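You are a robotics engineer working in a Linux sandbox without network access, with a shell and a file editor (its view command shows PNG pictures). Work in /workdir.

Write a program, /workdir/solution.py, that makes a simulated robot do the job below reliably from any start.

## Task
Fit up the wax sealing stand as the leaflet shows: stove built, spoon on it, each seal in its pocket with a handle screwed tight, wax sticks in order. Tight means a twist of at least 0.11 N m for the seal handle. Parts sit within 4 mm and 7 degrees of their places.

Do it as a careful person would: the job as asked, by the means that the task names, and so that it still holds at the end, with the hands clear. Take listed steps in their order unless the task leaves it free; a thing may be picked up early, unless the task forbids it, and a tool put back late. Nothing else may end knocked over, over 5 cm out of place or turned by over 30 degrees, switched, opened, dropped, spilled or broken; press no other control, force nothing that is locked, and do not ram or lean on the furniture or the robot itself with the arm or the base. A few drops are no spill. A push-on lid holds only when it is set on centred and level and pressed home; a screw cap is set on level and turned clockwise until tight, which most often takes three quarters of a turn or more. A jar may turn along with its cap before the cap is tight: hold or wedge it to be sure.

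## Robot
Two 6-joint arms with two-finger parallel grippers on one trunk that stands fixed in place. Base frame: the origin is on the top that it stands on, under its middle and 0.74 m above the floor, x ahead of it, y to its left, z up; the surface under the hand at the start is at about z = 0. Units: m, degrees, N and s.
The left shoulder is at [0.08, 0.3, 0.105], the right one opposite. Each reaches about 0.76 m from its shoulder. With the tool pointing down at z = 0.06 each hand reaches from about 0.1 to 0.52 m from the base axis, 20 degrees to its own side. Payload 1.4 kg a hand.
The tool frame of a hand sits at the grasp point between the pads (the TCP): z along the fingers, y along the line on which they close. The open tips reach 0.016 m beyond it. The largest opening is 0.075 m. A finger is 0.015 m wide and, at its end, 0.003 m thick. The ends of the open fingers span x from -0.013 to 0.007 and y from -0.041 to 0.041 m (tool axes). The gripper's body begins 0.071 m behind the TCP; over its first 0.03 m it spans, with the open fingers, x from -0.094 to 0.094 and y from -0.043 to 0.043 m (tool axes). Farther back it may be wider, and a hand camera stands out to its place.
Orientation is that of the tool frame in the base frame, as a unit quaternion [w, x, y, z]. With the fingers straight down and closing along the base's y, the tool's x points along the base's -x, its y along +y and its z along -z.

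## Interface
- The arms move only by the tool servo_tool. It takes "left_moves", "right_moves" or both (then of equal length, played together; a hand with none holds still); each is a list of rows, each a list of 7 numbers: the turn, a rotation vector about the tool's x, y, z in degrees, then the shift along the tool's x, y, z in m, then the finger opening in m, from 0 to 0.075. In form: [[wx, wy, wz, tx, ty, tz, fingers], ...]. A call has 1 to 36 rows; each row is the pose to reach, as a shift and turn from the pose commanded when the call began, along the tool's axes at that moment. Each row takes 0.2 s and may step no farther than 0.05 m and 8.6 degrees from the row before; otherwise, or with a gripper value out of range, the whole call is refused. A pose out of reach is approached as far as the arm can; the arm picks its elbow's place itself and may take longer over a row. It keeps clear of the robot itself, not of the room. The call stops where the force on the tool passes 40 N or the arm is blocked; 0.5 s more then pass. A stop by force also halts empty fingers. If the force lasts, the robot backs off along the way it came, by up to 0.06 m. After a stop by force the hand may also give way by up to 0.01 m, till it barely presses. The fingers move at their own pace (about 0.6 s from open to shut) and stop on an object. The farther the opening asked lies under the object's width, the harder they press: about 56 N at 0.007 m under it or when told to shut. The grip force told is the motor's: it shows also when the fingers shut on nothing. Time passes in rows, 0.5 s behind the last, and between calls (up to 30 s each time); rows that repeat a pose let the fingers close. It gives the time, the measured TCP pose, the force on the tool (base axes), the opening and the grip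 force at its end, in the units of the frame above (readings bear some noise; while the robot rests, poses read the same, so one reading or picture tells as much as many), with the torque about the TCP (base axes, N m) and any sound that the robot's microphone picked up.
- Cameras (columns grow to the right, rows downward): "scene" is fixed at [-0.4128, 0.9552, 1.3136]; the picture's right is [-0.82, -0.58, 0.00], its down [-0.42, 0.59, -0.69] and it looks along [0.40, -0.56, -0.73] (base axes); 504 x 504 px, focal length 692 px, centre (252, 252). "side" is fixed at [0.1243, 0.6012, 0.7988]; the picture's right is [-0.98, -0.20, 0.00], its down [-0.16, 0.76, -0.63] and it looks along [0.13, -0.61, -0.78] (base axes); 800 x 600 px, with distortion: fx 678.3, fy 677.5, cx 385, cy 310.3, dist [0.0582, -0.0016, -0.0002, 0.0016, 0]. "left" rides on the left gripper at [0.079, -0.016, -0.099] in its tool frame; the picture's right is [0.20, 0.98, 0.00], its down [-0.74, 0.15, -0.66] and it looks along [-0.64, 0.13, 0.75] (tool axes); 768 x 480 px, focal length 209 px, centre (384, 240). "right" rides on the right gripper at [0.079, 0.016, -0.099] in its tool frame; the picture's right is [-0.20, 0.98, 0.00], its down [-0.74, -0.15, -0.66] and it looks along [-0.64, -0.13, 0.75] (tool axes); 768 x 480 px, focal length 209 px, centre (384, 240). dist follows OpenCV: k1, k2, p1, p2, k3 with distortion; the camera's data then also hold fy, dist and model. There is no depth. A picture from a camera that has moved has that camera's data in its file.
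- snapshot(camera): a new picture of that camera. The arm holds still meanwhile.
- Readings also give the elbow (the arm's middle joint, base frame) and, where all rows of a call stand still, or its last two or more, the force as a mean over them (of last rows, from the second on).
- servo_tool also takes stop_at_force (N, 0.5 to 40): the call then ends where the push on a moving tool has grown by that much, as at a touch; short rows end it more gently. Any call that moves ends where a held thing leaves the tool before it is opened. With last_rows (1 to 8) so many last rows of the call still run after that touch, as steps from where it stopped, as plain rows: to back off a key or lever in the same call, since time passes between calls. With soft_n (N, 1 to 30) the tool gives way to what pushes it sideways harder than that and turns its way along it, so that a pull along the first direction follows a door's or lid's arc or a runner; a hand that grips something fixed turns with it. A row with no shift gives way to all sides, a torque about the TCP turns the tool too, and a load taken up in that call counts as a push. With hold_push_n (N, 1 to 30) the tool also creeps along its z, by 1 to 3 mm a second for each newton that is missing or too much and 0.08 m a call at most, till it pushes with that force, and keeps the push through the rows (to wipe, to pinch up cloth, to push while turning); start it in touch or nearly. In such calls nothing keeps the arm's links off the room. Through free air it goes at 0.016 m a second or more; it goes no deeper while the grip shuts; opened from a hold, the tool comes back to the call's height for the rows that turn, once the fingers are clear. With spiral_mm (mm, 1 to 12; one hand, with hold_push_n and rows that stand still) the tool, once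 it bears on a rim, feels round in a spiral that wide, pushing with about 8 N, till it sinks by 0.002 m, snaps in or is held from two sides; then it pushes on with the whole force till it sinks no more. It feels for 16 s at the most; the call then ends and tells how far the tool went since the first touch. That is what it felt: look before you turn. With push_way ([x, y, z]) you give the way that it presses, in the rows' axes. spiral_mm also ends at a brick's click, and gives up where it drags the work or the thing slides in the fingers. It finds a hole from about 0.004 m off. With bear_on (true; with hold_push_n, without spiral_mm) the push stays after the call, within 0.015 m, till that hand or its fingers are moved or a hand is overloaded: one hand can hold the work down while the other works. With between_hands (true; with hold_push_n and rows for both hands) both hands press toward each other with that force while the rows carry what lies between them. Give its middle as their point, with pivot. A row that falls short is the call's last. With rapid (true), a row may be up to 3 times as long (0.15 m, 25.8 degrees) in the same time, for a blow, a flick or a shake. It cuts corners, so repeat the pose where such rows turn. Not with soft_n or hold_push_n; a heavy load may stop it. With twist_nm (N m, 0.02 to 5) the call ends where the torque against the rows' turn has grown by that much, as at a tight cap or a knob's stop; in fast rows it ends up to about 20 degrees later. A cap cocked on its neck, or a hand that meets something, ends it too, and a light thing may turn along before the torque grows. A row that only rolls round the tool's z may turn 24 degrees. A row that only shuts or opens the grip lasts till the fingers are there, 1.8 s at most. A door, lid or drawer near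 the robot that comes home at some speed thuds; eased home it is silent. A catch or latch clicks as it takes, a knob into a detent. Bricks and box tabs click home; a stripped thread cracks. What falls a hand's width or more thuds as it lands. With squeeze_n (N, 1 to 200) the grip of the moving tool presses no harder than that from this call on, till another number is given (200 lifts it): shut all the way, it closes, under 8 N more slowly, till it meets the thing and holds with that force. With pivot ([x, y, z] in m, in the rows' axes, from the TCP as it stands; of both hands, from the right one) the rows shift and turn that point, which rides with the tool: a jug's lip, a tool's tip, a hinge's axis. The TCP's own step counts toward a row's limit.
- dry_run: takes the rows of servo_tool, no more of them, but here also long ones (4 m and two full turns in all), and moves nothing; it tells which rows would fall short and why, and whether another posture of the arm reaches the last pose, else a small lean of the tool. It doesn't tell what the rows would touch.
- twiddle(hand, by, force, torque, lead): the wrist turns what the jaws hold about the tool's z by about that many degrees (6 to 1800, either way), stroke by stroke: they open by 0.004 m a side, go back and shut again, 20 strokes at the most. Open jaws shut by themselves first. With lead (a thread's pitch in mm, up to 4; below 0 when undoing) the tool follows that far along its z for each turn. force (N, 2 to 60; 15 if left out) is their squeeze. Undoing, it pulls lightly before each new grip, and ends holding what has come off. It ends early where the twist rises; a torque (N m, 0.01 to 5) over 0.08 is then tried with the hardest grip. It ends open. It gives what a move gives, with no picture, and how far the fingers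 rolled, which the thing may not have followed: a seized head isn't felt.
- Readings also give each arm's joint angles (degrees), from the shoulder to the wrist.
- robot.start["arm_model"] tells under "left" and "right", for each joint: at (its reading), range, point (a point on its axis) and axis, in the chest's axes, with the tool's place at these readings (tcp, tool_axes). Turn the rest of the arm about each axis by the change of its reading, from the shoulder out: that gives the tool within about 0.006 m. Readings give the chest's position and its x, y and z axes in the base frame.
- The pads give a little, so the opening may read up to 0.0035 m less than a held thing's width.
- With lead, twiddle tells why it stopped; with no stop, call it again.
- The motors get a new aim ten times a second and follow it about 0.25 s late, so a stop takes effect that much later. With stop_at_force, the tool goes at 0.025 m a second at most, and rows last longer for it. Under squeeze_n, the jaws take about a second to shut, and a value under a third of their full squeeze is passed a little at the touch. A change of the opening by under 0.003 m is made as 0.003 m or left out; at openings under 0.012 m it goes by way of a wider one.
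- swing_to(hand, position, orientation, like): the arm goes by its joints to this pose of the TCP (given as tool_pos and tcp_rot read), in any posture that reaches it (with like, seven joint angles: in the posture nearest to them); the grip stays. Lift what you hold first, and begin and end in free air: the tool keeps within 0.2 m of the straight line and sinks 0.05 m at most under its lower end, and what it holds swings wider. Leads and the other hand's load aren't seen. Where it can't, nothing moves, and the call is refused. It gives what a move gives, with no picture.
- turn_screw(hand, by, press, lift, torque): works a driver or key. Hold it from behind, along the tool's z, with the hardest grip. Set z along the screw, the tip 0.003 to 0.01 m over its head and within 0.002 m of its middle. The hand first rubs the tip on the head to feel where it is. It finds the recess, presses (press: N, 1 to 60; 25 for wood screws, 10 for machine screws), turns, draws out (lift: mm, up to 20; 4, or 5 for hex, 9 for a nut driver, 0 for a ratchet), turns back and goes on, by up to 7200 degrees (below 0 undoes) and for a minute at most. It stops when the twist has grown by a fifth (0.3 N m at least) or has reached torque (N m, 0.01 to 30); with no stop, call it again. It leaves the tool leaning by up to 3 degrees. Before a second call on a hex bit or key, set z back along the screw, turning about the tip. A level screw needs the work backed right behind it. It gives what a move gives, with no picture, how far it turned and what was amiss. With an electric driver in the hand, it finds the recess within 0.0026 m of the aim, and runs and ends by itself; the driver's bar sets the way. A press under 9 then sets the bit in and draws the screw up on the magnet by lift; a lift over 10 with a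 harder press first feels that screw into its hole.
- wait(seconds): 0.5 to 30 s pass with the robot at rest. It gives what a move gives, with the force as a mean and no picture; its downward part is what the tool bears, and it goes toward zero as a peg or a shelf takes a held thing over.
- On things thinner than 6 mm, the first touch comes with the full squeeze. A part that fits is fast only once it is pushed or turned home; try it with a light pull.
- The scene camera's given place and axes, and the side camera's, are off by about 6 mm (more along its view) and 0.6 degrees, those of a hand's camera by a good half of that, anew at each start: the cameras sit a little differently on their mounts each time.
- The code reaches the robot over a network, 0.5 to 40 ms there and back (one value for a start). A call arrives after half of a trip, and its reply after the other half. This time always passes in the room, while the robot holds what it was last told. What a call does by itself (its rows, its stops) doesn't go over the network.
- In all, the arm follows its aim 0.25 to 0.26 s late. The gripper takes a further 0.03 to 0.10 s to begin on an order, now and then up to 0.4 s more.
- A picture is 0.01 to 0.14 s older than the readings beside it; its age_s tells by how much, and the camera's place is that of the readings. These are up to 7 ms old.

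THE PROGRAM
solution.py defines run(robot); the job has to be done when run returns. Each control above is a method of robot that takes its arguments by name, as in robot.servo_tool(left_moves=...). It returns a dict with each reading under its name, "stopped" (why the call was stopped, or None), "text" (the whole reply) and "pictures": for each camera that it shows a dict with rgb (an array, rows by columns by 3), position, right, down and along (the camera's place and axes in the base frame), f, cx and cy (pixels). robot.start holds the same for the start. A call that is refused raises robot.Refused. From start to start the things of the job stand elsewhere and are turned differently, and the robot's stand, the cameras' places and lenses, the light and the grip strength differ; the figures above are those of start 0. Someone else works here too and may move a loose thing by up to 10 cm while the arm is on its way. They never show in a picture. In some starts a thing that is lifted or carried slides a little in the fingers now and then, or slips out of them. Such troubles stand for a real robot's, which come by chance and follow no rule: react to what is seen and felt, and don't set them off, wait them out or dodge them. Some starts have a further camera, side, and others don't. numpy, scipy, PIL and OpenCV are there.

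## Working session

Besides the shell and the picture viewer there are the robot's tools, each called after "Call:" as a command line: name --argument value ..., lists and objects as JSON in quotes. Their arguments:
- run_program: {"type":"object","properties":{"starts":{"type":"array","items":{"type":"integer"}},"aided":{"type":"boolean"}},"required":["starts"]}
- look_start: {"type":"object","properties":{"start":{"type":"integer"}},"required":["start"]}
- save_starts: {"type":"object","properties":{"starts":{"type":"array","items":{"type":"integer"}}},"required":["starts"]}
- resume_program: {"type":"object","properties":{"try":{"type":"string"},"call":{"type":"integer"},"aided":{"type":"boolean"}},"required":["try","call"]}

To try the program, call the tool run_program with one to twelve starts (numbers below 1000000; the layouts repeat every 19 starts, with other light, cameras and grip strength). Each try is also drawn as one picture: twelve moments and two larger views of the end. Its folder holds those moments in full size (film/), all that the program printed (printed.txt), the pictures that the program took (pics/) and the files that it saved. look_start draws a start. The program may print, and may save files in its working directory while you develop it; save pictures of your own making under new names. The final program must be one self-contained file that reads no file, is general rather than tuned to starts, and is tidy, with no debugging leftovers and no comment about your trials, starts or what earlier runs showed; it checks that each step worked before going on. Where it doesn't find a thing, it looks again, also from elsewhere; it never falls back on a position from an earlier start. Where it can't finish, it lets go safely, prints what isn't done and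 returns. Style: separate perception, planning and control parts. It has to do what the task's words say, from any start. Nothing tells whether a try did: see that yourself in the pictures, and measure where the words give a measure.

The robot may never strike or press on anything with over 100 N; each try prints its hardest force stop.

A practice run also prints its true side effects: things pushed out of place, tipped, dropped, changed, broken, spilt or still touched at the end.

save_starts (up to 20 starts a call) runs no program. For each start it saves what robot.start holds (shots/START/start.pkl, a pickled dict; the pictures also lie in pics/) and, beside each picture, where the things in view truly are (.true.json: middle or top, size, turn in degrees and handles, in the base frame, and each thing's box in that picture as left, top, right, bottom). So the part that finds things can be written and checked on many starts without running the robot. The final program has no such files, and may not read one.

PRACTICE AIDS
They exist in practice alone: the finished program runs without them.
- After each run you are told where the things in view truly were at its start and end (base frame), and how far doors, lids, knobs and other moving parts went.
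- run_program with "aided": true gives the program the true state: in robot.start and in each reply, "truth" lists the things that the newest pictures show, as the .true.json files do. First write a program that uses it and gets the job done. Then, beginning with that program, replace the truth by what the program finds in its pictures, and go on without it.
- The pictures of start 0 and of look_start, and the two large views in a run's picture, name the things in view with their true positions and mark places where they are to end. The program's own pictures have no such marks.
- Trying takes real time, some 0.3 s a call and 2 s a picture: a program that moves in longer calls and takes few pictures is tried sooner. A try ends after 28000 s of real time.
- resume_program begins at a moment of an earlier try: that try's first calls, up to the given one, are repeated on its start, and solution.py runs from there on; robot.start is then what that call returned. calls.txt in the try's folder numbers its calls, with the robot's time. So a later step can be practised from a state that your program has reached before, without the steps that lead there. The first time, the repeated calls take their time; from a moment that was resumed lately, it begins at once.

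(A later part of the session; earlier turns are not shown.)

```bash
cd /workdir && cat src/00_head* src/01_dev* src/05_solid* src/10_things*
```

```text
"""Fit up the wax sealing stand as its leaflet shows.

All poses are 4x4 matrices in the cell frame: the origin lies on the table under the middle of the stand, x points
away from the robot, z up. Every hand-camera picture is located in that frame from the stand's edges and the board's
grid, which also calibrates the arms.

Parts of this file: geometry, the things of the job, perception, planning, control, the job's steps.
"""
import itertools
import re
from dataclasses import dataclass, field

import cv2
import numpy as np
from scipy.linalg import block_diag
from scipy.spatial.transform import Rotation

# ======================================================================================================== geometry

X, Y, Z = np.eye(3)
rad, deg = np.radians, np.degrees


def unit(v):
    return v / (np.linalg.norm(v, axis=-1, keepdims=True) + 1e-12)


def wrap(angle, period=2 * np.pi):
    return (angle + period / 2) % period - period / 2


def rot(vector):
    """Rotation matrices of one or many rotation vectors."""
    vector = np.asarray(vector, float)
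    if vector.ndim == 1:
        return cv2.Rodrigues(vector)[0]
    angle, cross = np.linalg.norm(vector, axis=-1)[..., None, None], np.cross(np.eye(3), unit(vector)[..., None, :])
    return np.eye(3) + np.sin(angle) * cross + (1 - np.cos(angle)) * cross @ cross


def spin(axis, angle):
    return rot(np.multiply.outer(angle, axis))


def rotvec(matrix):
    return Rotation.from_matrix(matrix).as_rotvec()


def frame(position=(0, 0, 0), rotation=np.eye(3)):
    position, rotation = np.asarray(position, float), np.asarray(rotation, float)
    pose = np.zeros(np.broadcast_shapes(position.shape[:-1], rotation.shape[:-2]) + (4, 4))
    pose[..., :3, :3], pose[..., :3, 3], pose[..., 3, 3] = rotation, position, 1
    return pose


def level_frame(x, y, yaw):
    return frame((x, y, 0), spin(Z, yaw))


def inv(pose):
    return np.linalg.inv(pose)


def carry(pose, points):
    """Points given in a frame, seen from outside it."""
    origin = pose[..., None, :3, 3] if np.ndim(points) > 1 else pose[..., :3, 3]
    return np.asarray(points) @ np.swapaxes(pose[..., :3, :3], -1, -2) + origin


def shifted(pose, offset):
    return frame(pose[..., :3, 3] + offset, pose[..., :3, :3])


def turned(pose, vector, about):
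    return frame(about, rot(vector)) @ frame(-np.asarray(about)) @ pose


def nudged(pose, step):
    """The pose shifted by step[:3] and turned about its own origin by step[3:], both in outer axes."""
    return frame(pose[..., :3, 3] + step[:3], rot(step[3:]) @ pose[..., :3, :3])


def gap(pose, origin):
    """The step that nudges origin to pose."""
    return np.r_[pose[:3, 3] - origin[:3, 3], rotvec(pose[:3, :3] @ origin[:3, :3].T)]


def tool_pose(position, yaw=0.0, pitch=0.0, lean=0.0):
    """Fingers down; pitch swings them outward along the yaw direction, lean swings them sideways."""
    return frame(position, spin(Z, yaw) @ spin(X, lean) @ spin(Y, -np.asarray(pitch)) @ np.diag([-1.0, 1, -1]))


def heading(vector):
    return np.arctan2(vector[..., 1], vector[..., 0])


def angle_between(a, b):
    return np.arccos(np.clip(np.sum(unit(a) * unit(b), axis=-1), -1, 1))


def off_line(points, start, end):
    """How far points are from the line between two ends."""
    way = end - start
    shares = np.sum((points - start) * way, -1, keepdims=True) / np.sum(way * way, -1, keepdims=True)
    return np.linalg.norm(points - start - shares.clip(0, 1) * way, axis=-1)


def ring(a, b=None, count=24, start=0.0):
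    """Corners of a polygon on an ellipse, anticlockwise."""
    t = start + np.arange(count) * 2 * np.pi / count
    return np.c_[a * np.cos(t), (b or a) * np.sin(t)]


def rectangle(a, b=None):
    return np.array([[1, 1], [-1, 1], [-1, -1], [1, -1]]) * [a, b or a]


def at_height(corners, z):
    return np.c_[corners, np.full(len(corners), z)]


def along_edges(corners, step, closed=True, margin=0.0):
    """Points on a polyline's edges, about a step apart, and the directions there."""
    corners = np.asarray(corners, float)
    points, directions = [], []
    for a, b in zip(corners, np.roll(corners, -1, 0) if closed else corners[1:]):
        direction = unit(b - a)
        a, b = a + margin * direction, b - margin * direction
        count = max(1, round(np.linalg.norm(b - a) / step))
        points.append(a + np.outer((np.arange(count) + 0.5) / count, b - a))
        directions.append(np.tile(direction, (count, 1)))
    return np.vstack(points), np.vstack(directions)


def log(*a):
    with open('my.txt','a') as f: print(*a,file=f)
def fmt(g): return ' '.join('%.1f'%v for v in g[:3]*1e3)+' | '+' '.join('%.1f'%v for v in deg(g[3:]))
def true_at(part,scene): return TRUE(part,scene)
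np.set_printoptions(suppress=True,precision=1,linewidth=200)
class Solid:
    """A stack of rings with equal corner counts, bottom to top; each pair of rings spans a convex piece."""

    def __init__(self, rings, colour=None, marks=()):
        """Marks are further outlines on the top (+1) or bottom (-1) face, as (corners, face)."""
        self.rings, self.colour = np.array(rings, float), colour
        low, high = self.rings[:-1], self.rings[1:]
        sides = unit(np.cross(np.roll(high, -1, 1) - low, high - np.roll(low, -1, 1)))
        top = unit(np.cross(high[-1], np.roll(high[-1], -1, 0)).sum(0))
        normals = np.concatenate([sides, np.broadcast_to([top, -top], (len(sides), 2, 3))], 1)
        anchors = np.concatenate([low, high[:, :1], low[:, :1]], 1)
        self.planes = np.concatenate([normals, np.sum(normals * anchors, -1, keepdims=True)], -1)
        faces = np.concatenate([np.broadcast_to(-top, sides[:1].shape), sides, np.broadcast_to(top, sides[:1].shape)])
        edges = [(self.rings, np.roll(self.rings, -1, 1), faces[:-1], faces[1:]), (low, high, np.roll(sides, 1, 1), sides)]
        edges += [(corners, np.roll(corners, -1, 0), np.tile(face * top, (len(corners), 1)), 0 * corners)
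                  for corners, face in marks]
        self.edges = np.concatenate([np.stack(group, -2).reshape(-1, 4, 3) for group in edges])

    def crosses(self, points, eye):
        """Whether the lines from points to an eye pass through this solid."""
        heights = points @ self.planes[..., :3].reshape(-1, 3).T - self.planes[..., 3].ravel() + 3e-4
        rates = (eye - points) @ self.planes[..., :3].reshape(-1, 3).T
        shares = (-heights / np.where(rates == 0, 1e-12, rates)).reshape(len(points), *self.planes.shape[:2])
        leaving = rates.reshape(shares.shape) >= 0
        first, last = np.where(leaving, 0, shares).max(-1), np.where(leaving, shares, 1).min(-1)
        return (np.maximum(first, 0) < np.minimum(last, 1)).any(-1)

    def distance(self, points):
        """How far points are from this solid, at least; negative inside."""
        heights = points @ self.planes[..., :3].reshape(-1, 3).T - self.planes[..., 3].ravel()
        return heights.reshape(len(points), *self.planes.shape[:2]).max(-1).min(-1)


def prism(corners, bottom, top, colour=None, marks=()):
    return Solid([at_height(corners, bottom), at_height(corners, top)], colour, marks)


def lathe(profile, colour=None, marks=(), count=20, pose=np.eye(4)):
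    """A solid of revolution from pairs of height and radius."""
    return Solid([carry(pose, at_height(ring(radius, count=count), z)) for z, radius in profile], colour, marks)


class Shape:
    """Solids that move as one, with points sampled on their edges."""

    def __init__(self, *solids):
        self.solids = solids
        self.corners = np.vstack([solid.rings.reshape(-1, 3) for solid in solids])
        starts, ends, left, right = np.concatenate([solid.edges for solid in solids]).swapaxes(0, 1)
        lengths = np.linalg.norm(ends - starts, axis=1)
        counts = np.ceil(lengths / 0.003).astype(int)
        edge = np.repeat(np.arange(len(counts)), counts)
        shares = np.concatenate([(np.arange(count) + 0.5) / count for count in counts])
        self.points = starts[edge] + (ends - starts)[edge] * shares[:, None]
        self.directions, self.left, self.right = unit(ends - starts)[edge], left[edge], right[edge]
        self.sharp = np.sum(self.left * self.right, 1) < 0.65

    def crosses(self, points, eye):
        return np.any([solid.crosses(points, eye) for solid in self.solids], 0)

    def distance(self, points):
        return np.min([solid.distance(points) for solid in self.solids], 0)

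    def outline(self, eye):
        """The edge points that show from an eye, and the edges' directions."""
        sights = eye - self.points
        left, right = np.sum(self.left * sights, 1) > 0, np.sum(self.right * sights, 1) > 0
        shown = (left != right) | (left & right & self.sharp)
        shown &= np.abs(np.sum(unit(sights) * self.directions, 1)) < 0.93
        shown[shown] = ~self.crosses(self.points[shown], eye)
        return self.points[shown], self.directions[shown]


# =========================================================================================== the things of the job

STAND_AHEAD = np.array([0.38, 0.0])  # in the robot's frame: where the search for the stand begins
BOARD_TOP, STAND_TOP, RACK_TOP = 0.009, 0.039, 0.025
BOARD = rectangle(0.165, 0.38) + [-0.06, 0]
STAND = rectangle(0.068, 0.14)
GRID = 0.02
STOVE = np.array([0.025, 0.04])
TRIPOD = ring(0.0265, count=3, start=rad(-90))
STICK_HOLES = {'red': np.array([-0.044, 0.112]), 'green': np.array([-0.044, 0.072]), 'blue': np.array([-0.044, 0.032])}
POCKETS = {'square': np.array([0.036, -0.04]), 'hexagon': np.array([0.036, -0.106]), 'oval': np.array([-0.032, -0.073])}
SEAL_FACES = {'square': rectangle(0.011), 'hexagon': ring(0.0145, count=6, start=rad(30)), 'oval': ring(0.01, 0.0165, 20)}
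OPENINGS = ([ring(0.0195) + STOVE] + [1.03 * SEAL_FACES[name] + POCKETS[name] for name in POCKETS]
            + [ring(0.0042, count=8) + STOVE + hole for hole in TRIPOD]
            + [rectangle(0.0058) + hole for hole in STICK_HOLES.values()])
RACK_XS, LEG_RACK_Y, STICK_RACK_Y = (-0.03, 0.015, 0.06), 0.2, 0.265
LYING = frame(rotation=spin(Y, np.pi / 2))

STAND_SHAPE = Shape(prism(STAND, BOARD_TOP, STAND_TOP),
                    prism(ring(0.003, count=8) + [0.025, 0.12], STAND_TOP, 0.077),
                    prism(rectangle(0.011, 0.003) + [0.025, 0.12], 0.077, 0.083),
                    *[prism(rectangle(0.002, 0.003) + [x, 0.12], 0.083, 0.093) for x in (0.016, 0.034)])
BOARD_SHAPE = Shape(prism(BOARD, 0, BOARD_TOP), prism(rectangle(0.015, 0.008) + [-0.145, 0.1], BOARD_TOP, 0.015),
                    *[prism(rectangle(0.058, 0.013) + [0.015, y], BOARD_TOP, RACK_TOP) for y in (LEG_RACK_Y, STICK_RACK_Y)],
                    *[prism(ring(0.003, count=6) + [x, -0.27], BOARD_TOP, 0.016) for x in (-0.06, 0, 0.06)])
LEAFLET_FOOT, LEAFLET_TOP, LEAFLET_WIDTH, LEAFLET_PLAY = np.array([0.124, 0, 0]), np.array([0.317, 0, 0.265]), 0.42, 0.07
UNSEEN_SHAPE = Shape(prism(rectangle(0.4, 0.55), 0, 0.036), prism(rectangle(0.058, 0.045) + [0.015, 0.233], 0, 0.1))
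ROBOT_SHAPE = Shape(prism(ring(0.06, count=12), 0, 0.07), prism(ring(0.03, count=8), 0, 0.5),
                    *[prism(rectangle(0.045, 0.1) + [0.06, y], 0, 0.02) for y in (-0.3, 0.3)],
                    *[prism(ring(0.06, count=8) + [0.065, y], 0, 0.15) for y in (-0.3, 0.3)])


def leaflet_shape(width):
    rows = np.linspace(LEAFLET_FOOT, LEAFLET_TOP, 40)
    return Shape(Solid([at_height(rectangle(0.002, width / 2), 0) + row for row in rows]))


FULL_OPENING = 0.075
# A fingertip's outline as the hand camera sees it, and the finger's hull: tool x, distance outward of the pad, tool z.
FINGER_OUTLINE = 1e-3 * np.array([[-22.6, -0.4, -6.9], [-3.5, -0.9, 13.9], [6.5, -0.5, 14.9], [7.5, 1.7, 14.2],
                                  [7.6, 6.4, -12.5], [7.7, 16.3, -36.5]])
FINGER_HULLS = [1e-3 * np.array([[-3.5, 0, 14.5], [7.5, 0, 14.8], [7.5, 1.8, 14.4], [7.6, 6.4, -12.5], [7.6, 0, -12.5],
                                 [-27, 0, -12.5]]),
                1e-3 * np.array([[7.6, 6.4, -12.5], [7.6, 0, -12.5], [-27, 0, -12.5], [8, 0, -66], [8, 30, -66],
                                 [-70, 0, -66], [-70, 30, -66]])]


def on_finger(points, side, opening):
    return np.c_[points[:, 0], side * (points[:, 1] + opening / 2), points[:, 2]]


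def finger_points(depths):
    """Points on a finger's pad and on its back, at depths along the tool's z."""
    knots = [-0.066, -0.0365, -0.0125, 0.015]
    points = []
    for z in depths:
        rear, thick = np.interp(z, knots, [-0.07, -0.047, -0.027, -0.0035]), np.interp(z, knots, [0.03, 0.0163, 0.0064, 0.002])
        points += [(x, w, z) for x in np.linspace(rear, 0.0076, int((0.0076 - rear) / 0.007) + 2) for w in (0, thick)]
    return np.array(points)


def block_points(low, high, step=0.02):
    axes = [np.linspace(a, b, int((b - a) / step) + 2) for a, b in zip(low, high)]
    points = np.array(list(itertools.product(*axes)))
    return points[((points == low) | (points == high)).any(1)]


FINGER = finger_points([0.015, 0.01, 0.004, -0.003, -0.0125, -0.023, -0.0365, -0.05])
HAND = np.vstack([block_points([-0.09, -0.052, -0.1], [0.008, 0.052, -0.068]),
                  block_points([-0.074, -0.03, -0.19], [-0.014, 0.03, -0.12], 0.035),
                  block_points([0.068, -0.03, -0.128], [0.105, 0.03, -0.088], 0.025)])
WRIST = block_points([-0.03, -0.03, -0.03], [0.08, 0.03, 0.1], 0.04)
# Balls (x, y, z, radius) that the robot keeps clear of its own body: the camera, the gripper's body, the fingers.
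HAND_BALLS = np.array([(0.088, 0, -0.107, 0.03)] + [(x, y, -0.08, 0.03) for x in (-0.085, -0.04, 0.005) for y in (-0.045, 0, 0.045)]
                      + [(x, side * y, z, 0.005) for side in (-1, 1)
                         for x, y, z in [(0.005, 0.04, 0.012), (0.008, 0.05, -0.03), (-0.03, 0.045, -0.02)]])


@dataclass
class Grasps:
    tools: np.ndarray  # tool poses in the part's frame
    widths: np.ndarray
    costs: np.ndarray

    def __add__(self, other):
        return Grasps(*(np.concatenate(pair) for pair in zip(vars(self).values(), vars(other).values())))

    def __getitem__(self, index):
        return Grasps(self.tools[index], self.widths[index], self.costs[index])


def pinches(places, width, reach, rise, pitches=range(-20, 41, 10), cost=0.0):
    """Grasps at places whose y is the closing line and whose z is up. The fingertips come down to reach under a place,
    and the pads bear up to rise over it."""
    pad = finger_points(np.linspace(0.015, -0.03, 46))[::2]
    tools = []
    for pitch in rad(pitches):
        points = carry(tool_pose((0, 0, 0), 0, pitch), pad)
        bearing = points[points[:, 2] <= points[:, 2].min() + reach + rise]
        tools.append(tool_pose((-bearing[:, 0].mean(), 0, -reach - points[:, 2].min()), 0, pitch))
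    tools = (np.reshape(places, (-1, 1, 4, 4)) @ np.array(tools)).reshape(-1, 4, 4)
    return Grasps(tools, np.full(len(tools), width), np.full(len(tools), cost))


def turns(count, start=0.0):
    return frame(rotation=spin(Z, start + np.arange(count) * 2 * np.pi / count))


def raised(z):
    return frame((0, 0, z))


def sideways(count, start=0.0):
    """Places on a part that lies on its side, either way round."""
    return turns(count, start)[:, None] @ inv(LYING) @ turns(2)


@dataclass(eq=False)
class Kind:
    """A kind of part. Its frame lies at the middle of its foot, as it stands in the finished stand."""
    name: str
    shape: Shape
    symmetry: np.ndarray  # turns that leave it looking the same
    grasps: Grasps
    rests: list           # its poses on level ground, the usual one first
    squeeze: float = 40

    @property
    def middle(self):
        return (self.shape.corners.min(0) + self.shape.corners.max(0)) / 2


def resting(shape, *tilts):
    """Poses on the ground z = 0 with the middle over the origin, for turns given as rotation vectors in degrees."""
    middle, rotations = (shape.corners.min(0) + shape.corners.max(0)) / 2, rot(rad(tilts))
    return [frame(np.r_[-(turn @ middle)[:2], -(shape.corners @ turn[2]).min()], turn) for turn in rotations]


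def tea_light():
    shape = Shape(lathe([(0, 0.019), (0.0148, 0.019)], 'white', count=28))
    return Kind('tea light', shape, turns(24), pinches(raised(0.0115) @ turns(24), 0.038, 0.004, 0.004),
                resting(shape, (0, 0, 0)), 15)


def stove_leg():
    shape = Shape(lathe([(0, 0.004), (0.061, 0.004)], 'brass', count=12),
                  lathe([(0.061, 0.0023), (0.065, 0.002), (0.069, 0.0005)], 'brass', count=8))
    grasps = (pinches(raised(0.05) @ turns(24), 0.008, 0.01, 0.01, range(0, 41, 10))
              + pinches(raised(0.048) @ sideways(24), 0.008, 0.0032, 0.002, range(-40, 1, 10), 0.5))
    return Kind('stove leg', shape, turns(24), grasps, resting(shape, (0, 90, 0)))


def stove_plate():
    corners = np.vstack([corner + 0.0077 * ring(1, count=12, start=heading(corner) - rad(60))[:5] for corner in TRIPOD])
    holes = [ring(0.0132)] + [ring(0.0027, count=8) + corner for corner in TRIPOD]
    shape = Shape(prism(corners, 0, 0.008, 'black', [(at_height(hole, 0.008), 1) for hole in holes]))
    across = turns(3)[:, None] @ frame((0, -0.0066, 0.004)) @ turns(2)
    return Kind('stove plate', shape, turns(3), pinches(across, 0.055, 0.0032, 0.004, range(-10, 31, 10)),
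                resting(shape, (0, 0, 0)))


def seal(name, count, width, start, tip_over):
    shape = Shape(prism(SEAL_FACES[name], 0, 0.018, 'brass'), lathe([(0.018, 0.003), (0.027, 0.003)], 'brass', count=10))
    grasps = (pinches(raised(0.014) @ turns(count, start), width, 0.004, 0.004)
              + pinches(raised(0.023) @ turns(24), 0.006, 0.004, 0.004, range(-10, 31, 10), 0.6))
    return Kind(f'{name} seal', shape, turns(count), grasps, resting(shape, (0, 0, 0), tip_over))


def seal_handle():
    profile = [(14, 7), (18, 6.3), (26, 6.9), (36, 8.9), (46, 11.7), (55, 12.9), (62, 11.9), (67.5, 9), (70.7, 4)]
    shape = Shape(lathe([(0, 0.008), (0.014, 0.008)], 'brass', [(at_height(ring(0.004, count=10), 0), -1)], 16),
                  lathe(1e-3 * np.array(profile), 'maroon', count=16))
    grasps = (pinches(raised(0.055) @ turns(24), 0.026, 0.008, 0.004, range(0, 41, 10))
              + pinches(raised(0.055) @ sideways(24), 0.026, 0.008, 0.004, range(-40, 41, 10)))
    return Kind('seal handle', shape, turns(24), grasps, resting(shape, (0, 84, 0)))


def melting_spoon():
    shape = Shape(lathe([(0, 0.004), (0.006, 0.0086), (0.012, 0.0107)], 'copper'),
                  lathe([(0.012, 0.017), (0.0135, 0.017)], 'copper', [(at_height(ring(0.0114), 0.0135), 1)]),
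                  prism(rectangle(0.015, 0.0025) + [0.03, 0], 0.012, 0.0135, 'copper'),
                  lathe([(0.045, 0.0048), (0.048, 0.006), (0.098, 0.006), (0.102, 0.0036)], 'beech', count=12,
                        pose=raised(0.0117) @ LYING))
    along = frame([(x, 0, 0.0117) for x in (0.056, 0.064)])[:, None, None]
    rolls = frame(rotation=spin(X, rad(np.arange(-40, 41, 10))))[:, None]
    return Kind('melting spoon', shape, turns(1), pinches(along @ rolls @ turns(2), 0.012, 0.005, 0.002),
                resting(shape, (0, 3.4, 0)))


def wax_stick(colour):
    shape = Shape(prism(rectangle(0.0053), 0, 0.09, colour))
    grasps = (pinches(raised(0.076) @ turns(4), 0.011, 0.01, 0.01, range(0, 41, 10))
              + pinches(raised(0.07) @ sideways(4), 0.011, 0.0045, 0.003, range(-40, 1, 10), 0.5))
    return Kind(f'{colour} wax stick', shape, turns(4), grasps, resting(shape, (0, 90, 0)), 25)


TEA_LIGHT, LEG, PLATE, HANDLE, SPOON = tea_light(), stove_leg(), stove_plate(), seal_handle(), melting_spoon()
SEALS = {'square': seal('square', 4, 0.022, 0, (0, 90, 0)), 'hexagon': seal('hexagon', 6, 0.025, rad(30), (0, 90, 0)),
         'oval': seal('oval', 2, 0.02, rad(90), (0, 90, 0))}
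STICKS = {colour: wax_stick(colour) for colour in STICK_HOLES}


class Trouble(Exception):
    """A step did not go as planned."""


class Refusal(Trouble):
    """A move was not begun."""


@dataclass(eq=False)
class Part:
    kind: Kind
    pose: np.ndarray = None  # in the cell; None while it is held or lost
    seated: bool = False     # then its pose is in the stand's frame


@dataclass(eq=False)
class Seat:
    """A part's place in the stand's frame, and the way into it."""
    pose: np.ndarray
    depth: float       # how far the part sinks from the first touch on
    tilt: float = 0.0  # the lean at which its leading edge is slid home; negative where it goes over a stud
    leads: tuple = tuple(range(0, 360, 30))  # the directions in which it can be slid, in degrees


def sunk(place, depth, tilt, *leads):
    return Seat(frame((*place, STAND_TOP - depth)), depth, rad(tilt), *leads)


DIAGONALS = (45, 135, 225, 315)
LIGHT_SEAT = sunk(STOVE, 0.006, 5)
LEG_SEATS = [sunk(STOVE + hole, 0.0195, 10) for hole in TRIPOD]
PLATE_SEAT = Seat(frame((*STOVE, 0.0808)), 0.008)
SEAL_SEATS = {name: sunk(POCKETS[name], 0.0078, 8, leads)
              for name, leads in [('square', DIAGONALS), ('hexagon', range(30, 360, 60)), ('oval', (90, 270))]}
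HANDLE_TIGHT, THREAD, PITCH = 0.018, 0.004, 0.001  # over the seal's foot; the length to be screwed down; per turn
SPOON_SEAT = Seat(frame((*STOVE, 0.0775), spin(Z, np.pi / 2)), 0.012)
STICK_SEATS = {colour: sunk(hole, 0.02, 8, DIAGONALS) for colour, hole in STICK_HOLES.items()}
```

```bash
cd /workdir && cat src/20_picture* src/30_fit*
```

```text
# ====================================================================================================== perception

class Picture:
    """A hand camera's picture, with the camera's pose in the cell and in the tool."""

    def __init__(self, data, mount, opening):
        self.rgb = cv2.GaussianBlur(data['rgb'].astype(np.float32), (0, 0), 0.6)
        self.focal, self.centre = data['f'], np.array([data['cx'], data['cy']]) - 0.5
        self.size = np.array(self.rgb.shape[1::-1])
        self.mount, self.opening, self.pose = mount, opening, None
        self.blueness = (self.rgb[..., 2] - self.rgb[..., 0]) / (self.rgb.mean(2) + 10)
        self.brightness = np.log(self.rgb[..., 0] + self.rgb[..., 1] + 16)
        self.hand = np.zeros(self.rgb.shape[:2], np.uint8)
        for side, hull in itertools.product((-1, 1), FINGER_HULLS):
            self.fill(self.hand, self.project(on_finger(hull, side, opening), mount))
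        body = np.array(list(itertools.product((-0.08, 0.0), (-0.06, 0.06), (-0.064, -0.1))))
        self.fill(self.hand, self.project(body, mount))
        self.free = cv2.erode(1 - self.hand, np.ones((9, 9)))

    @staticmethod
    def fill(mask, pixels):
        corners = np.clip(pixels * 16, -1e6, 1e6).round().astype(np.int32)
        cv2.fillConvexPoly(mask, cv2.convexHull(corners), 1, shift=4)

    def project(self, points, pose=None):
        pose = self.pose if pose is None else pose
        local = (points - pose[..., None, :3, 3]) @ pose[..., :3, :3]
        return self.focal * local[..., :2] / np.maximum(local[..., 2:], 1e-3) + self.centre

    def silhouette(self, bodies, pose=None):
        """The mask of the pixels that shapes at poses cover."""
        pose = self.pose if pose is None else pose
        mask = np.zeros_like(self.hand)
        for shape, place in bodies:
            for solid in shape.solids:
                corners = carry(place, solid.rings.reshape(-1, 3))
                if ((corners - pose[:3, 3]) @ pose[:3, 2]).max() > 0.01:
                    self.fill(mask, self.project(corners, pose))
        return mask

    def rays(self, pixels):
        return np.c_[(pixels - self.centre) / self.focal, np.ones(len(pixels))]

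    def on_level(self, pixels, z):
        """Where the rays through pixels meet a level plane."""
        rays = self.rays(pixels) @ self.pose[:3, :3].T
        return self.pose[:3, 3] + rays * (z - self.pose[2, 3]) / np.minimum(rays[:, 2:], -1e-3)

    def within(self, mask, pixels):
        index = pixels.round().astype(int)
        inside = ((index > 4) & (index < self.size - 5)).all(1)
        inside[inside] = mask[index[inside, 1], index[inside, 0]] > 0
        return inside

    def shows(self, points, distance, poses=None):
        """Which points the camera sees from well above and within a distance, here or at each of other poses."""
        poses = self.pose if poses is None else poses
        eyes = np.broadcast_to(poses[..., None, :3, 3], poses.shape[:-2] + points.shape)
        rays, pixels = points - eyes, self.project(points, poses)
        shown = (np.linalg.norm(rays, axis=-1) < distance) & (unit(rays)[..., 2] < -0.68)
        shown[shown] = self.within(cv2.erode(self.free, np.ones((31, 31)), borderValue=0), pixels[shown])
        if shown.any():
            shown[shown] = ~STAND_SHAPE.solids[0].crosses((eyes + rays)[shown], eyes[shown])
        return shown

    def edge_frames(self, points, directions, pose):
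        """Pixels of edge points, the edges' directions in the picture, and pixels per metre along them."""
        pixels = self.project(points, pose)
        tangents = (self.project(points + 1e-4 * directions, pose) - pixels) / 1e-4
        return pixels, unit(tangents), np.linalg.norm(tangents, axis=1)

    def misfit(self, pose, points, seen, normals):
        """Pixel distances of points from their seen edges, and how a nudge of the camera changes them."""
        offsets = points - pose[:3, 3]
        local = offsets @ pose[:3, :3]
        plane = local[:, :2] / local[:, 2:]
        slope = np.c_[normals, -np.sum(normals * plane, 1)] * (self.focal / local[:, 2:]) @ pose[:3, :3].T
        return np.sum((self.focal * plane + self.centre - seen) * normals, 1), -np.c_[slope, np.cross(offsets, slope)]


def normals_of(tangents):
    return np.c_[tangents[:, 1], -tangents[:, 0]]


def profiles(image, pixels, tangents, across, along=(-0.8, 0.0, 0.8)):
    """The image's values across edges, averaged along them: edge x place x channel."""
    along = np.broadcast_to(along, (len(pixels), np.shape(along)[-1]))
    places = (pixels[:, None, None] + tangents[:, None, None] * along[:, :, None, None]
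              + normals_of(tangents)[:, None, None] * across[:, None]).astype(np.float32)
    values = cv2.remap(image, places.reshape(len(pixels), -1, 2), None, cv2.INTER_LINEAR, None, cv2.BORDER_REPLICATE)
    return values.reshape(places.shape[:3] + (-1,)).mean(1)


def peaks(places, strengths):
    """Place and height of each row's peak; the height is 0 where the row only rises toward an end."""
    k = np.clip(strengths.argmax(1), 1, strengths.shape[1] - 2)
    before, top, after = (strengths[np.arange(len(k)), k + i] for i in (-1, 0, 1))
    fraction = np.clip(0.5 * (before - after) / np.minimum(before - 2 * top + after, -1e-9), -1, 1)
    return places[k] + fraction * (places[1] - places[0]), np.where(top >= np.maximum(before, after), top, 0)


def find_steps(image, pixels, tangents, reach, relative=True):
    """The strongest colour step across each predicted edge: its pixel and its strength."""
    across = np.arange(-reach - 1, reach + 1.01, 0.5)
    values = profiles(image, pixels, tangents, across)
    steps = np.linalg.norm(values[:, 2:] - values[:, :-2], axis=2)
    offsets, strengths = peaks(across[1:-1], steps / (values.mean((1, 2))[:, None] + 15) if relative else steps)
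    return pixels + normals_of(tangents) * offsets[:, None], strengths


def find_lines(image, pixels, tangents, reach, lengths):
    """The brightest thin line across each predicted one: its pixel and its strength."""
    across = np.arange(-reach - 2.5, reach + 2.51, 0.5)
    values = profiles(image, pixels, tangents, across, np.outer(lengths, np.linspace(-0.5, 0.5, 11)))[..., 0]
    left, right = values[:, 4:-4] - values[:, :-8], values[:, 4:-4] - values[:, 8:]
    offsets, strengths = peaks(across[4:-4], 0.5 * np.minimum(left, right) + 0.25 * (left + right))
    return pixels + normals_of(tangents) * offsets[:, None], strengths


def robust_weights(errors, reach):
    scale = max(reach, 0.4)
    return 1 / (1 + (errors / scale) ** 2) ** (2 if scale < 1 else 1) / max(scale, 0.6) ** 2


def fit_mount(pictures, mount):
    """Where the camera truly sits in the tool, from the outlines of the open fingers."""
    outlines = [along_edges(on_finger(FINGER_OUTLINE, side, pictures[0].opening)[::side], 0.003, False, 0.0005)
                for side in (-1, 1)]
    points, directions = (np.vstack(column) for column in zip(*outlines))
    mean = np.mean([picture.rgb for picture in pictures], 0)
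    picture = pictures[0]

    def contrast(pose):
        pixels, tangents, _ = picture.edge_frames(points, directions, pose)
        values = profiles(mean, pixels, tangents, np.array([-2.5, 2.5]), [0.0])
        return np.minimum(np.linalg.norm(values[:, 0] - values[:, 1], axis=1), 30).sum()

    spread = np.linspace(-0.008, 0.008, 9)
    mount = max((shifted(mount, step) for step in itertools.product(spread, spread, 1.2 * spread)), key=contrast)
    for reach in (4, 3, 2, 2):
        pixels, tangents, _ = picture.edge_frames(points, directions, mount)
        seen, strengths = find_steps(mean, pixels, tangents, reach)
        for _ in range(3):
            errors, slopes = picture.misfit(mount, points, seen, normals_of(tangents))
            weighted = slopes[:, :3].T * (robust_weights(errors, reach / 4) * (strengths > 0.04))
            mount = shifted(mount, -np.linalg.solve(weighted @ slopes[:, :3] + 1e4 * np.eye(3), weighted @ errors))
    return mount


class Landmarks:
    """The edges of the stand and the board and the board's grid lines, by which pictures are located.
    The stand is loose on the board, so its x, y and turn are estimated along with each picture."""

    OPENING, RIM, BORDER, LINE = range(4)

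    def __init__(self):
        groups = [(along_edges(at_height(corners, STAND_TOP), 0.004), self.OPENING) for corners in OPENINGS]
        groups.append((along_edges(at_height(STAND, STAND_TOP), 0.008, margin=0.01), self.RIM))
        groups.append((along_edges(at_height(BOARD, BOARD_TOP), 0.012), self.BORDER))
        xs, ys = np.arange(-0.21, 0.1, GRID), np.arange(-0.36, 0.37, GRID)
        lines = [[(x, ys[0]), (x, ys[-1])] for x in xs] + [[(xs[0], y), (xs[-1], y)] for y in ys]
        groups += [(along_edges(at_height(line, BOARD_TOP), GRID, False), self.LINE) for line in lines]
        self.points, self.directions = (np.vstack([group[0][i] for group in groups]) for i in (0, 1))
        self.kinds = np.concatenate([np.full(len(group[0][0]), group[1]) for group in groups])
        self.stand, self.stand_doubt = np.zeros(3), np.zeros((3, 3))

    def doubt_stand(self, shift):
        self.stand_doubt = self.stand_doubt + np.diag([shift, shift, shift / 0.1]) ** 2

    def placed(self, stand):
        return np.where(self.kinds[:, None] <= self.RIM, carry(level_frame(*stand), self.points), self.points)

    def match(self, picture, pose, stand, reach, bare, mat):
        """Which landmarks are in view, the pixels where they are seen, their normals, and whether they were found."""
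        points, kinds = self.placed(stand), self.kinds
        pixels, tangents, scale = picture.edge_frames(points, self.directions, pose)
        rays = points - pose[:3, 3]
        distance = np.linalg.norm(rays, axis=1)
        crossing = pose[:3, 3] + rays * (STAND_TOP - pose[2, 3]) / np.minimum(rays[:, 2:], -1e-3)
        behind = (np.abs(carry(inv(level_frame(*stand)), [crossing, points])[..., :2]) < STAND[0]).all(2).any(0)
        across = np.cross(self.directions, Z)
        spacing = np.abs(np.sum((picture.project(points + GRID * across, pose) - pixels) * normals_of(tangents), 1))
        usable = (picture.within(bare, pixels) & (rays @ pose[:3, 2] > 0.02) & (distance < 0.4)
                  & (-rays[:, 2] > 0.2 * distance) & ~(behind & (kinds >= self.BORDER))
                  & ((kinds != self.RIM) | (np.sum(rays * across, 1) > 0))
                  & ((kinds != self.LINE) | (picture.within(mat, pixels) & (spacing > max(8, 2 * reach)))))
        seen, found = pixels.copy(), np.zeros(len(points), bool)
        chosen = usable & (kinds <= self.RIM)
        if chosen.any():
            seen[chosen], strengths = find_steps(picture.rgb, pixels[chosen], tangents[chosen], reach)
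            found[chosen] = strengths > 0.08
        chosen = usable & (kinds == self.BORDER)
        if chosen.any():
            seen[chosen], strengths = find_steps(picture.blueness, pixels[chosen], tangents[chosen], reach, False)
            found[chosen] = strengths > 0.04
        chosen = usable & (kinds == self.LINE)
        if chosen.any():
            seen[chosen], strengths = find_lines(picture.brightness, pixels[chosen], tangents[chosen], reach,
                                                 0.75 * GRID * scale[chosen])
            found[chosen] = (strengths > 0.006) & (strengths < 0.2)
        return usable, seen[usable], normals_of(tangents[usable]), found[usable]

    def locate(self, picture, guess, covariance, bodies):
        """The step from the guess to the camera's pose and the information on it; None if too few landmarks agree."""
        bare = picture.free & cv2.erode(1 - picture.silhouette(bodies, guess), np.ones((7, 7)))
        mat = cv2.erode((picture.blueness > 0.12).astype(np.uint8), np.ones((7, 7)))
        self.doubt_stand(0.0001)
        covariance = block_diag(covariance, self.stand_doubt)
        stiffness, draws = np.linalg.inv(covariance), np.random.default_rng(0)
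        vague = np.diag(covariance) @ np.repeat([1, 0.04, 0.5, 0], [3, 3, 2, 1]) > 0.004 ** 2
        results = []
        for attempt in range(12 if vague else 1):
            step = draws.multivariate_normal(np.zeros(9), covariance) * (attempt > 0)
            for reach in (8, 6, 4, 3, 3) if vague else (5, 3, 2):
                usable, seen, normals, found = self.match(picture, nudged(guess, step[:6]), self.stand + step[6:],
                                                          reach, bare, mat)
                for scale in (reach / 2, reach / 4, reach / 6):
                    points, kinds = self.placed(self.stand + step[6:])[usable], self.kinds[usable]
                    errors, slopes = picture.misfit(nudged(guess, step[:6]), points, seen, normals)
                    by_stand = -np.c_[slopes[:, :2], np.cross(points, slopes[:, :3])[:, 2]]
                    slopes = np.c_[slopes, by_stand * (kinds[:, None] <= self.RIM)]
                    weighted = slopes.T * (robust_weights(errors, scale) * found / 4)
                    information = weighted @ slopes
                    step = step - np.linalg.solve(information + stiffness, weighted @ errors + stiffness @ step)
            counts = np.bincount(kinds[found & (np.abs(errors) < 0.7)], minlength=4)
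            results.append((counts @ [2, 2, 2, 1] - 2 * step @ stiffness @ step, step, information + stiffness, counts))
        _, step, information, picture.counts = max(results, key=lambda result: result[0])
        if picture.counts.sum() < 30:
            return None
        left = np.linalg.inv(information)
        self.stand, self.stand_doubt = self.stand + step[6:], left[6:, 6:]
        return step[:6], np.linalg.inv(left[:6, :6]) - stiffness[:6, :6]

    @staticmethod
    def search(picture, guess, spread):
        """A rough camera pose, from the patches of brown stand and blue board alone."""
        pixels = np.mgrid[0:picture.size[0]:9, 0:picture.size[1]:9].reshape(2, -1).T
        rays = picture.rays(pixels)
        keep = picture.within(picture.free, pixels) & (unit(rays) @ guess[2, :3] < -0.35)
        rays, blueness = rays[keep], picture.blueness[pixels[keep, 1], pixels[keep, 0]]
        blue, brown = blueness > 0.1, blueness < -0.3

        def agreement(step):
            pose = nudged(guess, step)
            directions = rays @ pose[:3, :3].T
            slopes = directions[:, :2] / directions[:, 2:]
            top, foot = (pose[:2, 3] + slopes * (z - pose[2, 3]) for z in (STAND_TOP, BOARD_TOP))
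            stand = (np.abs(top) < STAND[0]).all(1) | (np.abs(foot) < STAND[0]).all(1)
            board = ((foot < BOARD[0]) & (foot > BOARD[2])).all(1) & ~stand
            return (np.sum(board == blue) + np.sum(stand == brown)) / (2 * len(rays))

        draws, mean, covariance = np.random.default_rng(0), np.zeros(6), np.diag(np.square(spread))
        for _ in range(14):
            steps = draws.multivariate_normal(mean, covariance, 250)
            scores = np.array([agreement(step) - 0.001 * np.sum((step / spread) ** 2) for step in steps])
            elite = steps[np.argsort(-scores)[:30]]
            mean, covariance = elite.mean(0), 0.25 * covariance + np.cov(elite.T)
        return nudged(guess, mean), agreement(mean)


def doubt(shift, turn, axes=np.eye(3), lever=(0, 0, 0)):
    """A pose's covariance from spreads (m, degrees) along axes, turning about a point at lever from its origin."""
    turns = axes * rad(turn)
    root = np.block([[axes * shift, np.cross(lever, turns.T).T], [np.zeros((3, 3)), turns]])
    return root @ root.T


def match_edges(shape, pose, picture, camera, reach, screens):
    """A shape's edge points in view, the pixels where they are seen, their normals and their strengths."""
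    points, directions = shape.outline(carry(inv(pose), camera[:3, 3]))
    outer = carry(pose, points)
    pixels, tangents, _ = picture.edge_frames(outer, directions @ pose[:3, :3].T, camera)
    shown = picture.within(picture.free, pixels) & ((outer - camera[:3, 3]) @ camera[:3, 2] > 0.02)
    for screen, place in screens:
        if shown.any():
            shown[shown] = ~screen.crosses(carry(inv(place), outer[shown]), carry(inv(place), camera[:3, 3]))
    if not shown.any():
        return points[shown], pixels[shown], pixels[shown], np.zeros(0)
    seen, strengths = find_steps(picture.rgb, pixels[shown], tangents[shown], reach)
    return points[shown], seen, normals_of(tangents[shown]), strengths


@dataclass
class Fit:
    pose: np.ndarray
    covariance: np.ndarray
    count: int      # edge points in view
    support: float  # the share of them that the pictures bear out


def fit_shape(shape, guess, covariance, views, screens=(), reaches=(4, 3, 2, 1.5)):
    """Fit a shape's edges to views, given as pictures with camera poses; screens are shapes that may hide it."""
    stiffness, pose = np.linalg.inv(covariance), guess
    for reach in reaches:
        matches = [match_edges(shape, pose, picture, camera, reach, screens) for picture, camera in views]
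        strengths = np.concatenate([match[3] for match in matches])
        for scale in (reach / 2, reach / 3, reach / 4):
            errors, slopes = zip(*[picture.misfit(camera, carry(pose, points), seen, normals)
                                   for (picture, camera), (points, seen, normals, _) in zip(views, matches)])
            errors, slopes = np.concatenate(errors), -np.vstack(slopes)[:, :3]
            levers = np.vstack([match[0] for match in matches]) @ pose[:3, :3].T
            slopes = np.c_[slopes, np.cross(levers, slopes)]
            weighted = slopes.T * (robust_weights(errors, scale) * np.clip(strengths / 0.15 - 0.3, 0, 1) / 6)
            information = weighted @ slopes + stiffness
            pose = nudged(pose, -np.linalg.solve(information, weighted @ errors + stiffness @ gap(pose, guess)))
    borne_out = np.clip(strengths / 0.1 - 0.4, 0, 1) * np.exp(-(errors / 0.9) ** 2)
    return Fit(pose, np.linalg.inv(information), len(errors), borne_out.sum() / (len(errors) + 3))


def fit_in_hand(shape, pose, picture):
    """A held part's pose in the tool; it may have slid or turned between the pads."""
    views, lever = [(picture, picture.mount)], -pose[:3, 3]
    return fit_shape(shape, pose, doubt([0.0007, 0.0003, 0.0007], [0.5, 1.5, 0.5], lever=lever), views)
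```

```bash
cd /workdir && cat src/35_scene* src/40_kin* 
```

```text
class Scene:
    """Where everything is believed to be."""

    def __init__(self):
        self.landmarks = Landmarks()
        self.leaflet = leaflet_shape(LEAFLET_WIDTH + 2 * LEAFLET_PLAY), np.eye(4)
        self.robot = frame(np.r_[-STAND_AHEAD, 0])
        self.parts, self.unseen = [], [(UNSEEN_SHAPE, np.eye(4))]

    @property
    def stand(self):
        return level_frame(*self.landmarks.stand)

    def pose(self, part):
        return self.stand @ part.pose if part.seated else part.pose

    def loose(self, without=()):
        """The shapes and poses of the parts that lie or sit somewhere."""
        return [(part.kind.shape, self.pose(part)) for part in self.parts if part.pose is not None and part not in without]

    def bodies(self, without=()):
        return [(BOARD_SHAPE, np.eye(4)), (STAND_SHAPE, self.stand), (ROBOT_SHAPE, self.robot),
                self.leaflet] + self.unseen + self.loose(without)

    def ground(self, margin):
        """Points on the open ground, up to a margin around the board."""
        xs, ys = (np.arange(low - margin, high + margin + 1e-3, 0.04) for low, high in zip(BOARD[2], BOARD[0]))
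        points = at_height(np.array(list(itertools.product(xs, ys))), BOARD_TOP + 0.005)
        covered = (points[:, 0] > LEAFLET_FOOT[0] - 0.02) & (np.abs(points[:, 1]) < LEAFLET_WIDTH / 2)
        for shape, pose in (STAND_SHAPE, self.stand), (ROBOT_SHAPE, self.robot):
            covered |= shape.distance(carry(inv(pose), points)) < 0.01
        return points[~covered]

    def screens(self, part):
        """What may hide a part from the camera."""
        place = self.pose(part)[:3, 3]
        near = [body for body in self.loose([part]) if np.linalg.norm(body[1][:3, 3] - place) < 0.13]
        return [(BOARD_SHAPE, np.eye(4)), (STAND_SHAPE, self.stand)] + near

    def track(self, part, pictures):
        """Refine a loose part's pose from pictures; whether they show it there."""
        lever = part.pose[:3, :3] @ part.kind.middle
        axes = spin(Z, heading(part.pose[:3, 2] + 0.1 * part.pose[:3, 0]))
        covariance = doubt([0.003, 0.003, 0.0005], [0.3, 1, 4], axes, lever)
        fit = fit_shape(part.kind.shape, part.pose, covariance, [(p, p.pose) for p in pictures], self.screens(part))
        part.pose = fit.pose
        return fit


# ======================================================================================================== planning

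class Kinematics:
    """One arm's joints as the robot reads them. Joint vectors hold the six moving joints, in radians."""

    MOVING = [0, 1, 3, 4, 5, 6]
    UPRIGHT = rad([0, 0, 90, 90, 90, 0])

    def __init__(self, model, chest):
        self.limits = rad(model['range'])[self.MOVING].T
        self.rest = rad(model['at'])[self.MOVING]
        self.points = np.array(model['point'])[self.MOVING] + chest
        self.axes = unit(np.array(model['axis'])[self.MOVING])
        self.tool = frame(np.add(model['tcp'], chest), Rotation.from_matrix(np.transpose(model['tool_axes'])).as_matrix())
        tool, points, axes = self.forward(self.UPRIGHT)
        self.base, self.shoulder = points[0, :2], np.array([points[1, 0] - points[0, 0], points[1, 2]])
        self.signs = np.round([axes[0, 2], axes[4, 0], axes[5, 2]])
        forearm = points[3] - points[2]
        self.upper, self.fore = np.linalg.norm(points[2] - points[1]), np.linalg.norm(forearm)
        self.bend = np.arctan2(forearm[2], forearm[0])
        self.limits[0, 2] = max(self.limits[0, 2], self.bend + rad(10))
        self.neck = points[3, 2] - points[4, 2]
        self.wrist = carry(inv(tool), [points[5, 0], points[5, 1], points[4, 2]])
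        outward = np.sign(self.base[1]) * rad(15)
        self.parked = self.inverse(tool_pose(np.r_[self.base, 0.2] + 0.23 * spin(Z, outward) @ X, outward, rad(25)))[0]
        tool, points, _ = self.forward(self.parked)
        other = np.vstack([points[1:4], tool[:3, 3]]) * [1, -1, 1]
        self.posts = [(0 * Z, 0.06 * Z, 0.055), (0 * Z, Z, 0.04), *zip(other, other[1:], (0.05, 0.05, 0.08))]
        self.refused = np.zeros((0, 6))

    def forward(self, joints):
        """The tool's pose, and a point on and the direction of each joint's axis."""
        moved, points, axes = np.eye(4), [], []
        for point, axis, angle in zip(self.points, self.axes, (joints - self.rest).T):
            moved = moved @ frame(point, spin(axis, angle)) @ frame(-point)
            points.append(carry(moved, point))
            axes.append(moved[..., :3, :3] @ axis)
        return moved @ self.tool, np.array(points), np.array(axes)

    def inverse(self, poses):
        """Joint vectors for tool poses (NaN beyond reach), and the frames of the wrist's middle link."""
        wrist = poses[..., :3, :3] @ self.wrist + poses[..., :3, 3]
        azimuth = heading(wrist[..., :2] - self.base)
        local = spin(Z, -azimuth) @ poses[..., :3, :3]
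        pitch = np.arctan2(local[..., 0, 2], -local[..., 2, 2])
        lean = np.arcsin(np.clip(local[..., 1, 2], -1, 1))
        roll = heading((spin(X, -lean) @ spin(Y, pitch) @ local)[..., :, 0] * -1)
        out = np.linalg.norm(wrist[..., :2] - self.base, axis=-1) - self.neck * np.sin(pitch) - self.shoulder[0]
        up = wrist[..., 2] + self.neck * np.cos(pitch) - self.shoulder[1]
        shoulder, elbow = self.folded(out, up)
        joints = np.stack([self.signs[0] * azimuth, shoulder, elbow, np.pi - pitch - shoulder - elbow,
                           np.pi / 2 + self.signs[1] * lean, self.signs[2] * roll], -1)
        return joints, frame(wrist, spin(Z, azimuth) @ spin(Y, -pitch))

    def folded(self, out, up):
        """The shoulder and elbow angles that bring the forearm's end so far out and up from the shoulder."""
        with np.errstate(invalid='ignore'):
            elbow = np.arccos((out ** 2 + up ** 2 - self.upper ** 2 - self.fore ** 2) / (2 * self.upper * self.fore))
        shoulder = np.arctan2(out, up) - np.arctan2(self.fore * np.sin(elbow), self.upper + self.fore * np.cos(elbow))
        return shoulder, elbow + self.bend

    def lifted(self, joints, rise, pull):
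        """The posture with the wrist higher and nearer, and with the hand pitched alike as far as it can be."""
        angles = np.array([joints[1], joints[1] + joints[2] - self.bend])
        out, up = np.array([np.sin(angles), np.cos(angles)]) @ [self.upper, self.fore] + [-pull, rise]
        longest = max(0.97 * (self.upper + self.fore), np.hypot(out + pull, up - rise))
        shoulder, elbow = self.folded(min(out, np.sqrt(longest ** 2 - up ** 2)), up)
        wrist = min(joints[1:4].sum() - shoulder - elbow, max(joints[3], self.limits[1, 3] - rad(4)))
        return np.r_[joints[0], shoulder, elbow, wrist, joints[4:]]

    def room(self, joints):
        """How far the joint nearest to a limit is from it; negative out of reach."""
        return np.nan_to_num(np.minimum(joints - self.limits[0], self.limits[1] - joints).min(-1), nan=-1.0)

    def elbow_room(self, joints):
        """How far the arm keeps off its own base and upper arm, the mast and the other, parked arm."""
        tools, points, _ = self.forward(joints)
        hand, radii = carry(tools, HAND_BALLS[:, :3]), HAND_BALLS[:, 3]
        own = [(np.r_[self.base, 0], np.r_[self.base, 0.07], 0.062), (points[1, ..., None, :], points[2, ..., None, :], 0.042)]
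        rooms = [(off_line(hand, start, end) - radius - radii).min(-1) for start, end, radius in own + self.posts]
        forearm = np.linspace(points[2], points[3], 5)
        return np.min(rooms + [off_line(forearm, start, end).min(0) - radius - 0.035 for start, end, radius in self.posts], 0)

    def crowding(self, joints):
        """The cost of coming near the robot's own body, or near postures that the robot has refused."""
        distances = np.linalg.norm((joints[..., None, :] - self.refused) / rad([8, 8, 4, 8, 8, 20]), axis=-1)
        return 1.5 * np.clip(1 - self.elbow_room(joints) / 0.025, 0, None) ** 2 + 5 * np.exp(-distances ** 2).sum(-1)

    def strain(self, joints):
        """How awkward a posture is: near its limits, crowded, stretched out, or with the wrist bent."""
        near = np.clip(1 - np.minimum(joints - self.limits[0], self.limits[1] - joints) / rad(20), 0, 1)
        pitch = np.pi - joints[..., 1:4].sum(-1)
        return (np.sum(near ** 2, -1) + 0.5 * np.cos(joints[..., 2] / 2) ** 2 + 0.5 * (pitch - rad(15)) ** 2
                + 0.5 * (joints[..., 4] - np.pi / 2) ** 2 + 0.05 * joints[..., 5] ** 2 + self.crowding(joints))

    def loads(self, joints):
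        """The torques that the arm's own weight puts on its joints."""
        _, shoulder, elbow, wrist, lean, _ = np.moveaxis(joints, -1, 0)
        hand = 1.4 * np.sin(shoulder + elbow + wrist)
        forearm = hand + 19 * self.fore * np.sin(shoulder + elbow - self.bend)
        upper = forearm + 31 * self.upper * np.sin(shoulder)
        return np.stack([0 * hand, upper, forearm, hand, 0.4 * np.cos(lean), 0 * hand], -1)


class Calibration:
    """A Kalman filter on how the tool's true pose in the cell follows from an arm's joint readings."""

    BASE, OFFSETS, TOOL, SAG, LOCAL = (slice(i, i + 6) for i in range(0, 30, 6))
    SPREAD = np.r_[0.08, 0.1, 0.005, rad([0.5, 1, 0.5]), rad([1, 1, 1, 1.5, 2, 3]), [0.0015] * 3, rad([0.5] * 3),
                   rad([0, 0.05, 0.1, 0.3, 0.8, 0]), [0.0007] * 3, rad([0.17] * 3)]
    PLAY = rad([0.17, 0.03, 0.03, 0.06, 0.12, 0.11])
    SIGHT = np.diag(np.r_[[0.0002] * 3, rad([0.05] * 3)] ** 2)

    def __init__(self, kinematics, stand):
        self.kinematics = kinematics
        self.state, self.covariance = np.zeros(30), np.diag(self.SPREAD ** 2)
        self.state[:2], self.state[self.SAG][3] = kinematics.base - stand, rad(0.5)

    def ends(self, state):
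        """The frames before the first joint and behind the last."""
        base = nudged(np.eye(4), state[self.BASE]) @ frame(np.r_[-self.kinematics.base, 0])
        return base, nudged(np.eye(4), state[self.TOOL])

    def predict(self, joints, slack, state=None):
        state = self.state if state is None else state
        joints = joints + state[self.OFFSETS] + state[self.SAG] * self.kinematics.loads(joints) - self.PLAY * slack
        base, tool = self.ends(state)
        return nudged(base @ self.kinematics.forward(joints)[0] @ tool, state[self.LOCAL])

    def joints_for(self, poses):
        """The readings at which the tool has these poses, play aside, and the wrist link's frames."""
        base, tool = self.ends(self.state)
        local = self.state[self.LOCAL]
        poses = frame(poses[..., :3, 3] - local[:3], rot(-local[3:]) @ poses[..., :3, :3])
        joints, links = self.kinematics.inverse(inv(base) @ poses @ inv(tool))
        joints = joints - self.state[self.OFFSETS]
        return joints - self.state[self.SAG] * self.kinematics.loads(joints), base @ links

    def travel(self, change):
        """What holds only near the last picture fades as the joints move."""
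        fade = np.ones(30)
        fade[self.LOCAL] = np.exp(-np.linalg.norm(change) / rad(40) - 0.05)
        self.state = self.state * fade
        self.covariance = self.covariance * np.outer(fade, fade) + np.diag((1 - fade ** 2) * self.SPREAD ** 2)

    def expect(self, joints, slack, mount):
        """The camera's expected pose, how it depends on the state, and its covariance."""
        camera = self.predict(joints, slack) @ mount
        slopes = np.array([gap(self.predict(joints, slack, self.state + step) @ mount, camera)
                           for step in 1e-5 * np.eye(30)]).T / 1e-5
        return camera, slopes, slopes @ self.covariance @ slopes.T + self.SIGHT

    def learn(self, slopes, covariance, step, information):
        """Take in a picture that moved the camera's expected pose by step, given this information on it."""
        gain = self.covariance @ slopes.T @ np.linalg.inv(covariance)
        left = np.linalg.inv(np.linalg.inv(covariance) + information)
        self.state = self.state + gain @ step
        self.covariance = self.covariance - gain @ (covariance - left) @ gain.T
```

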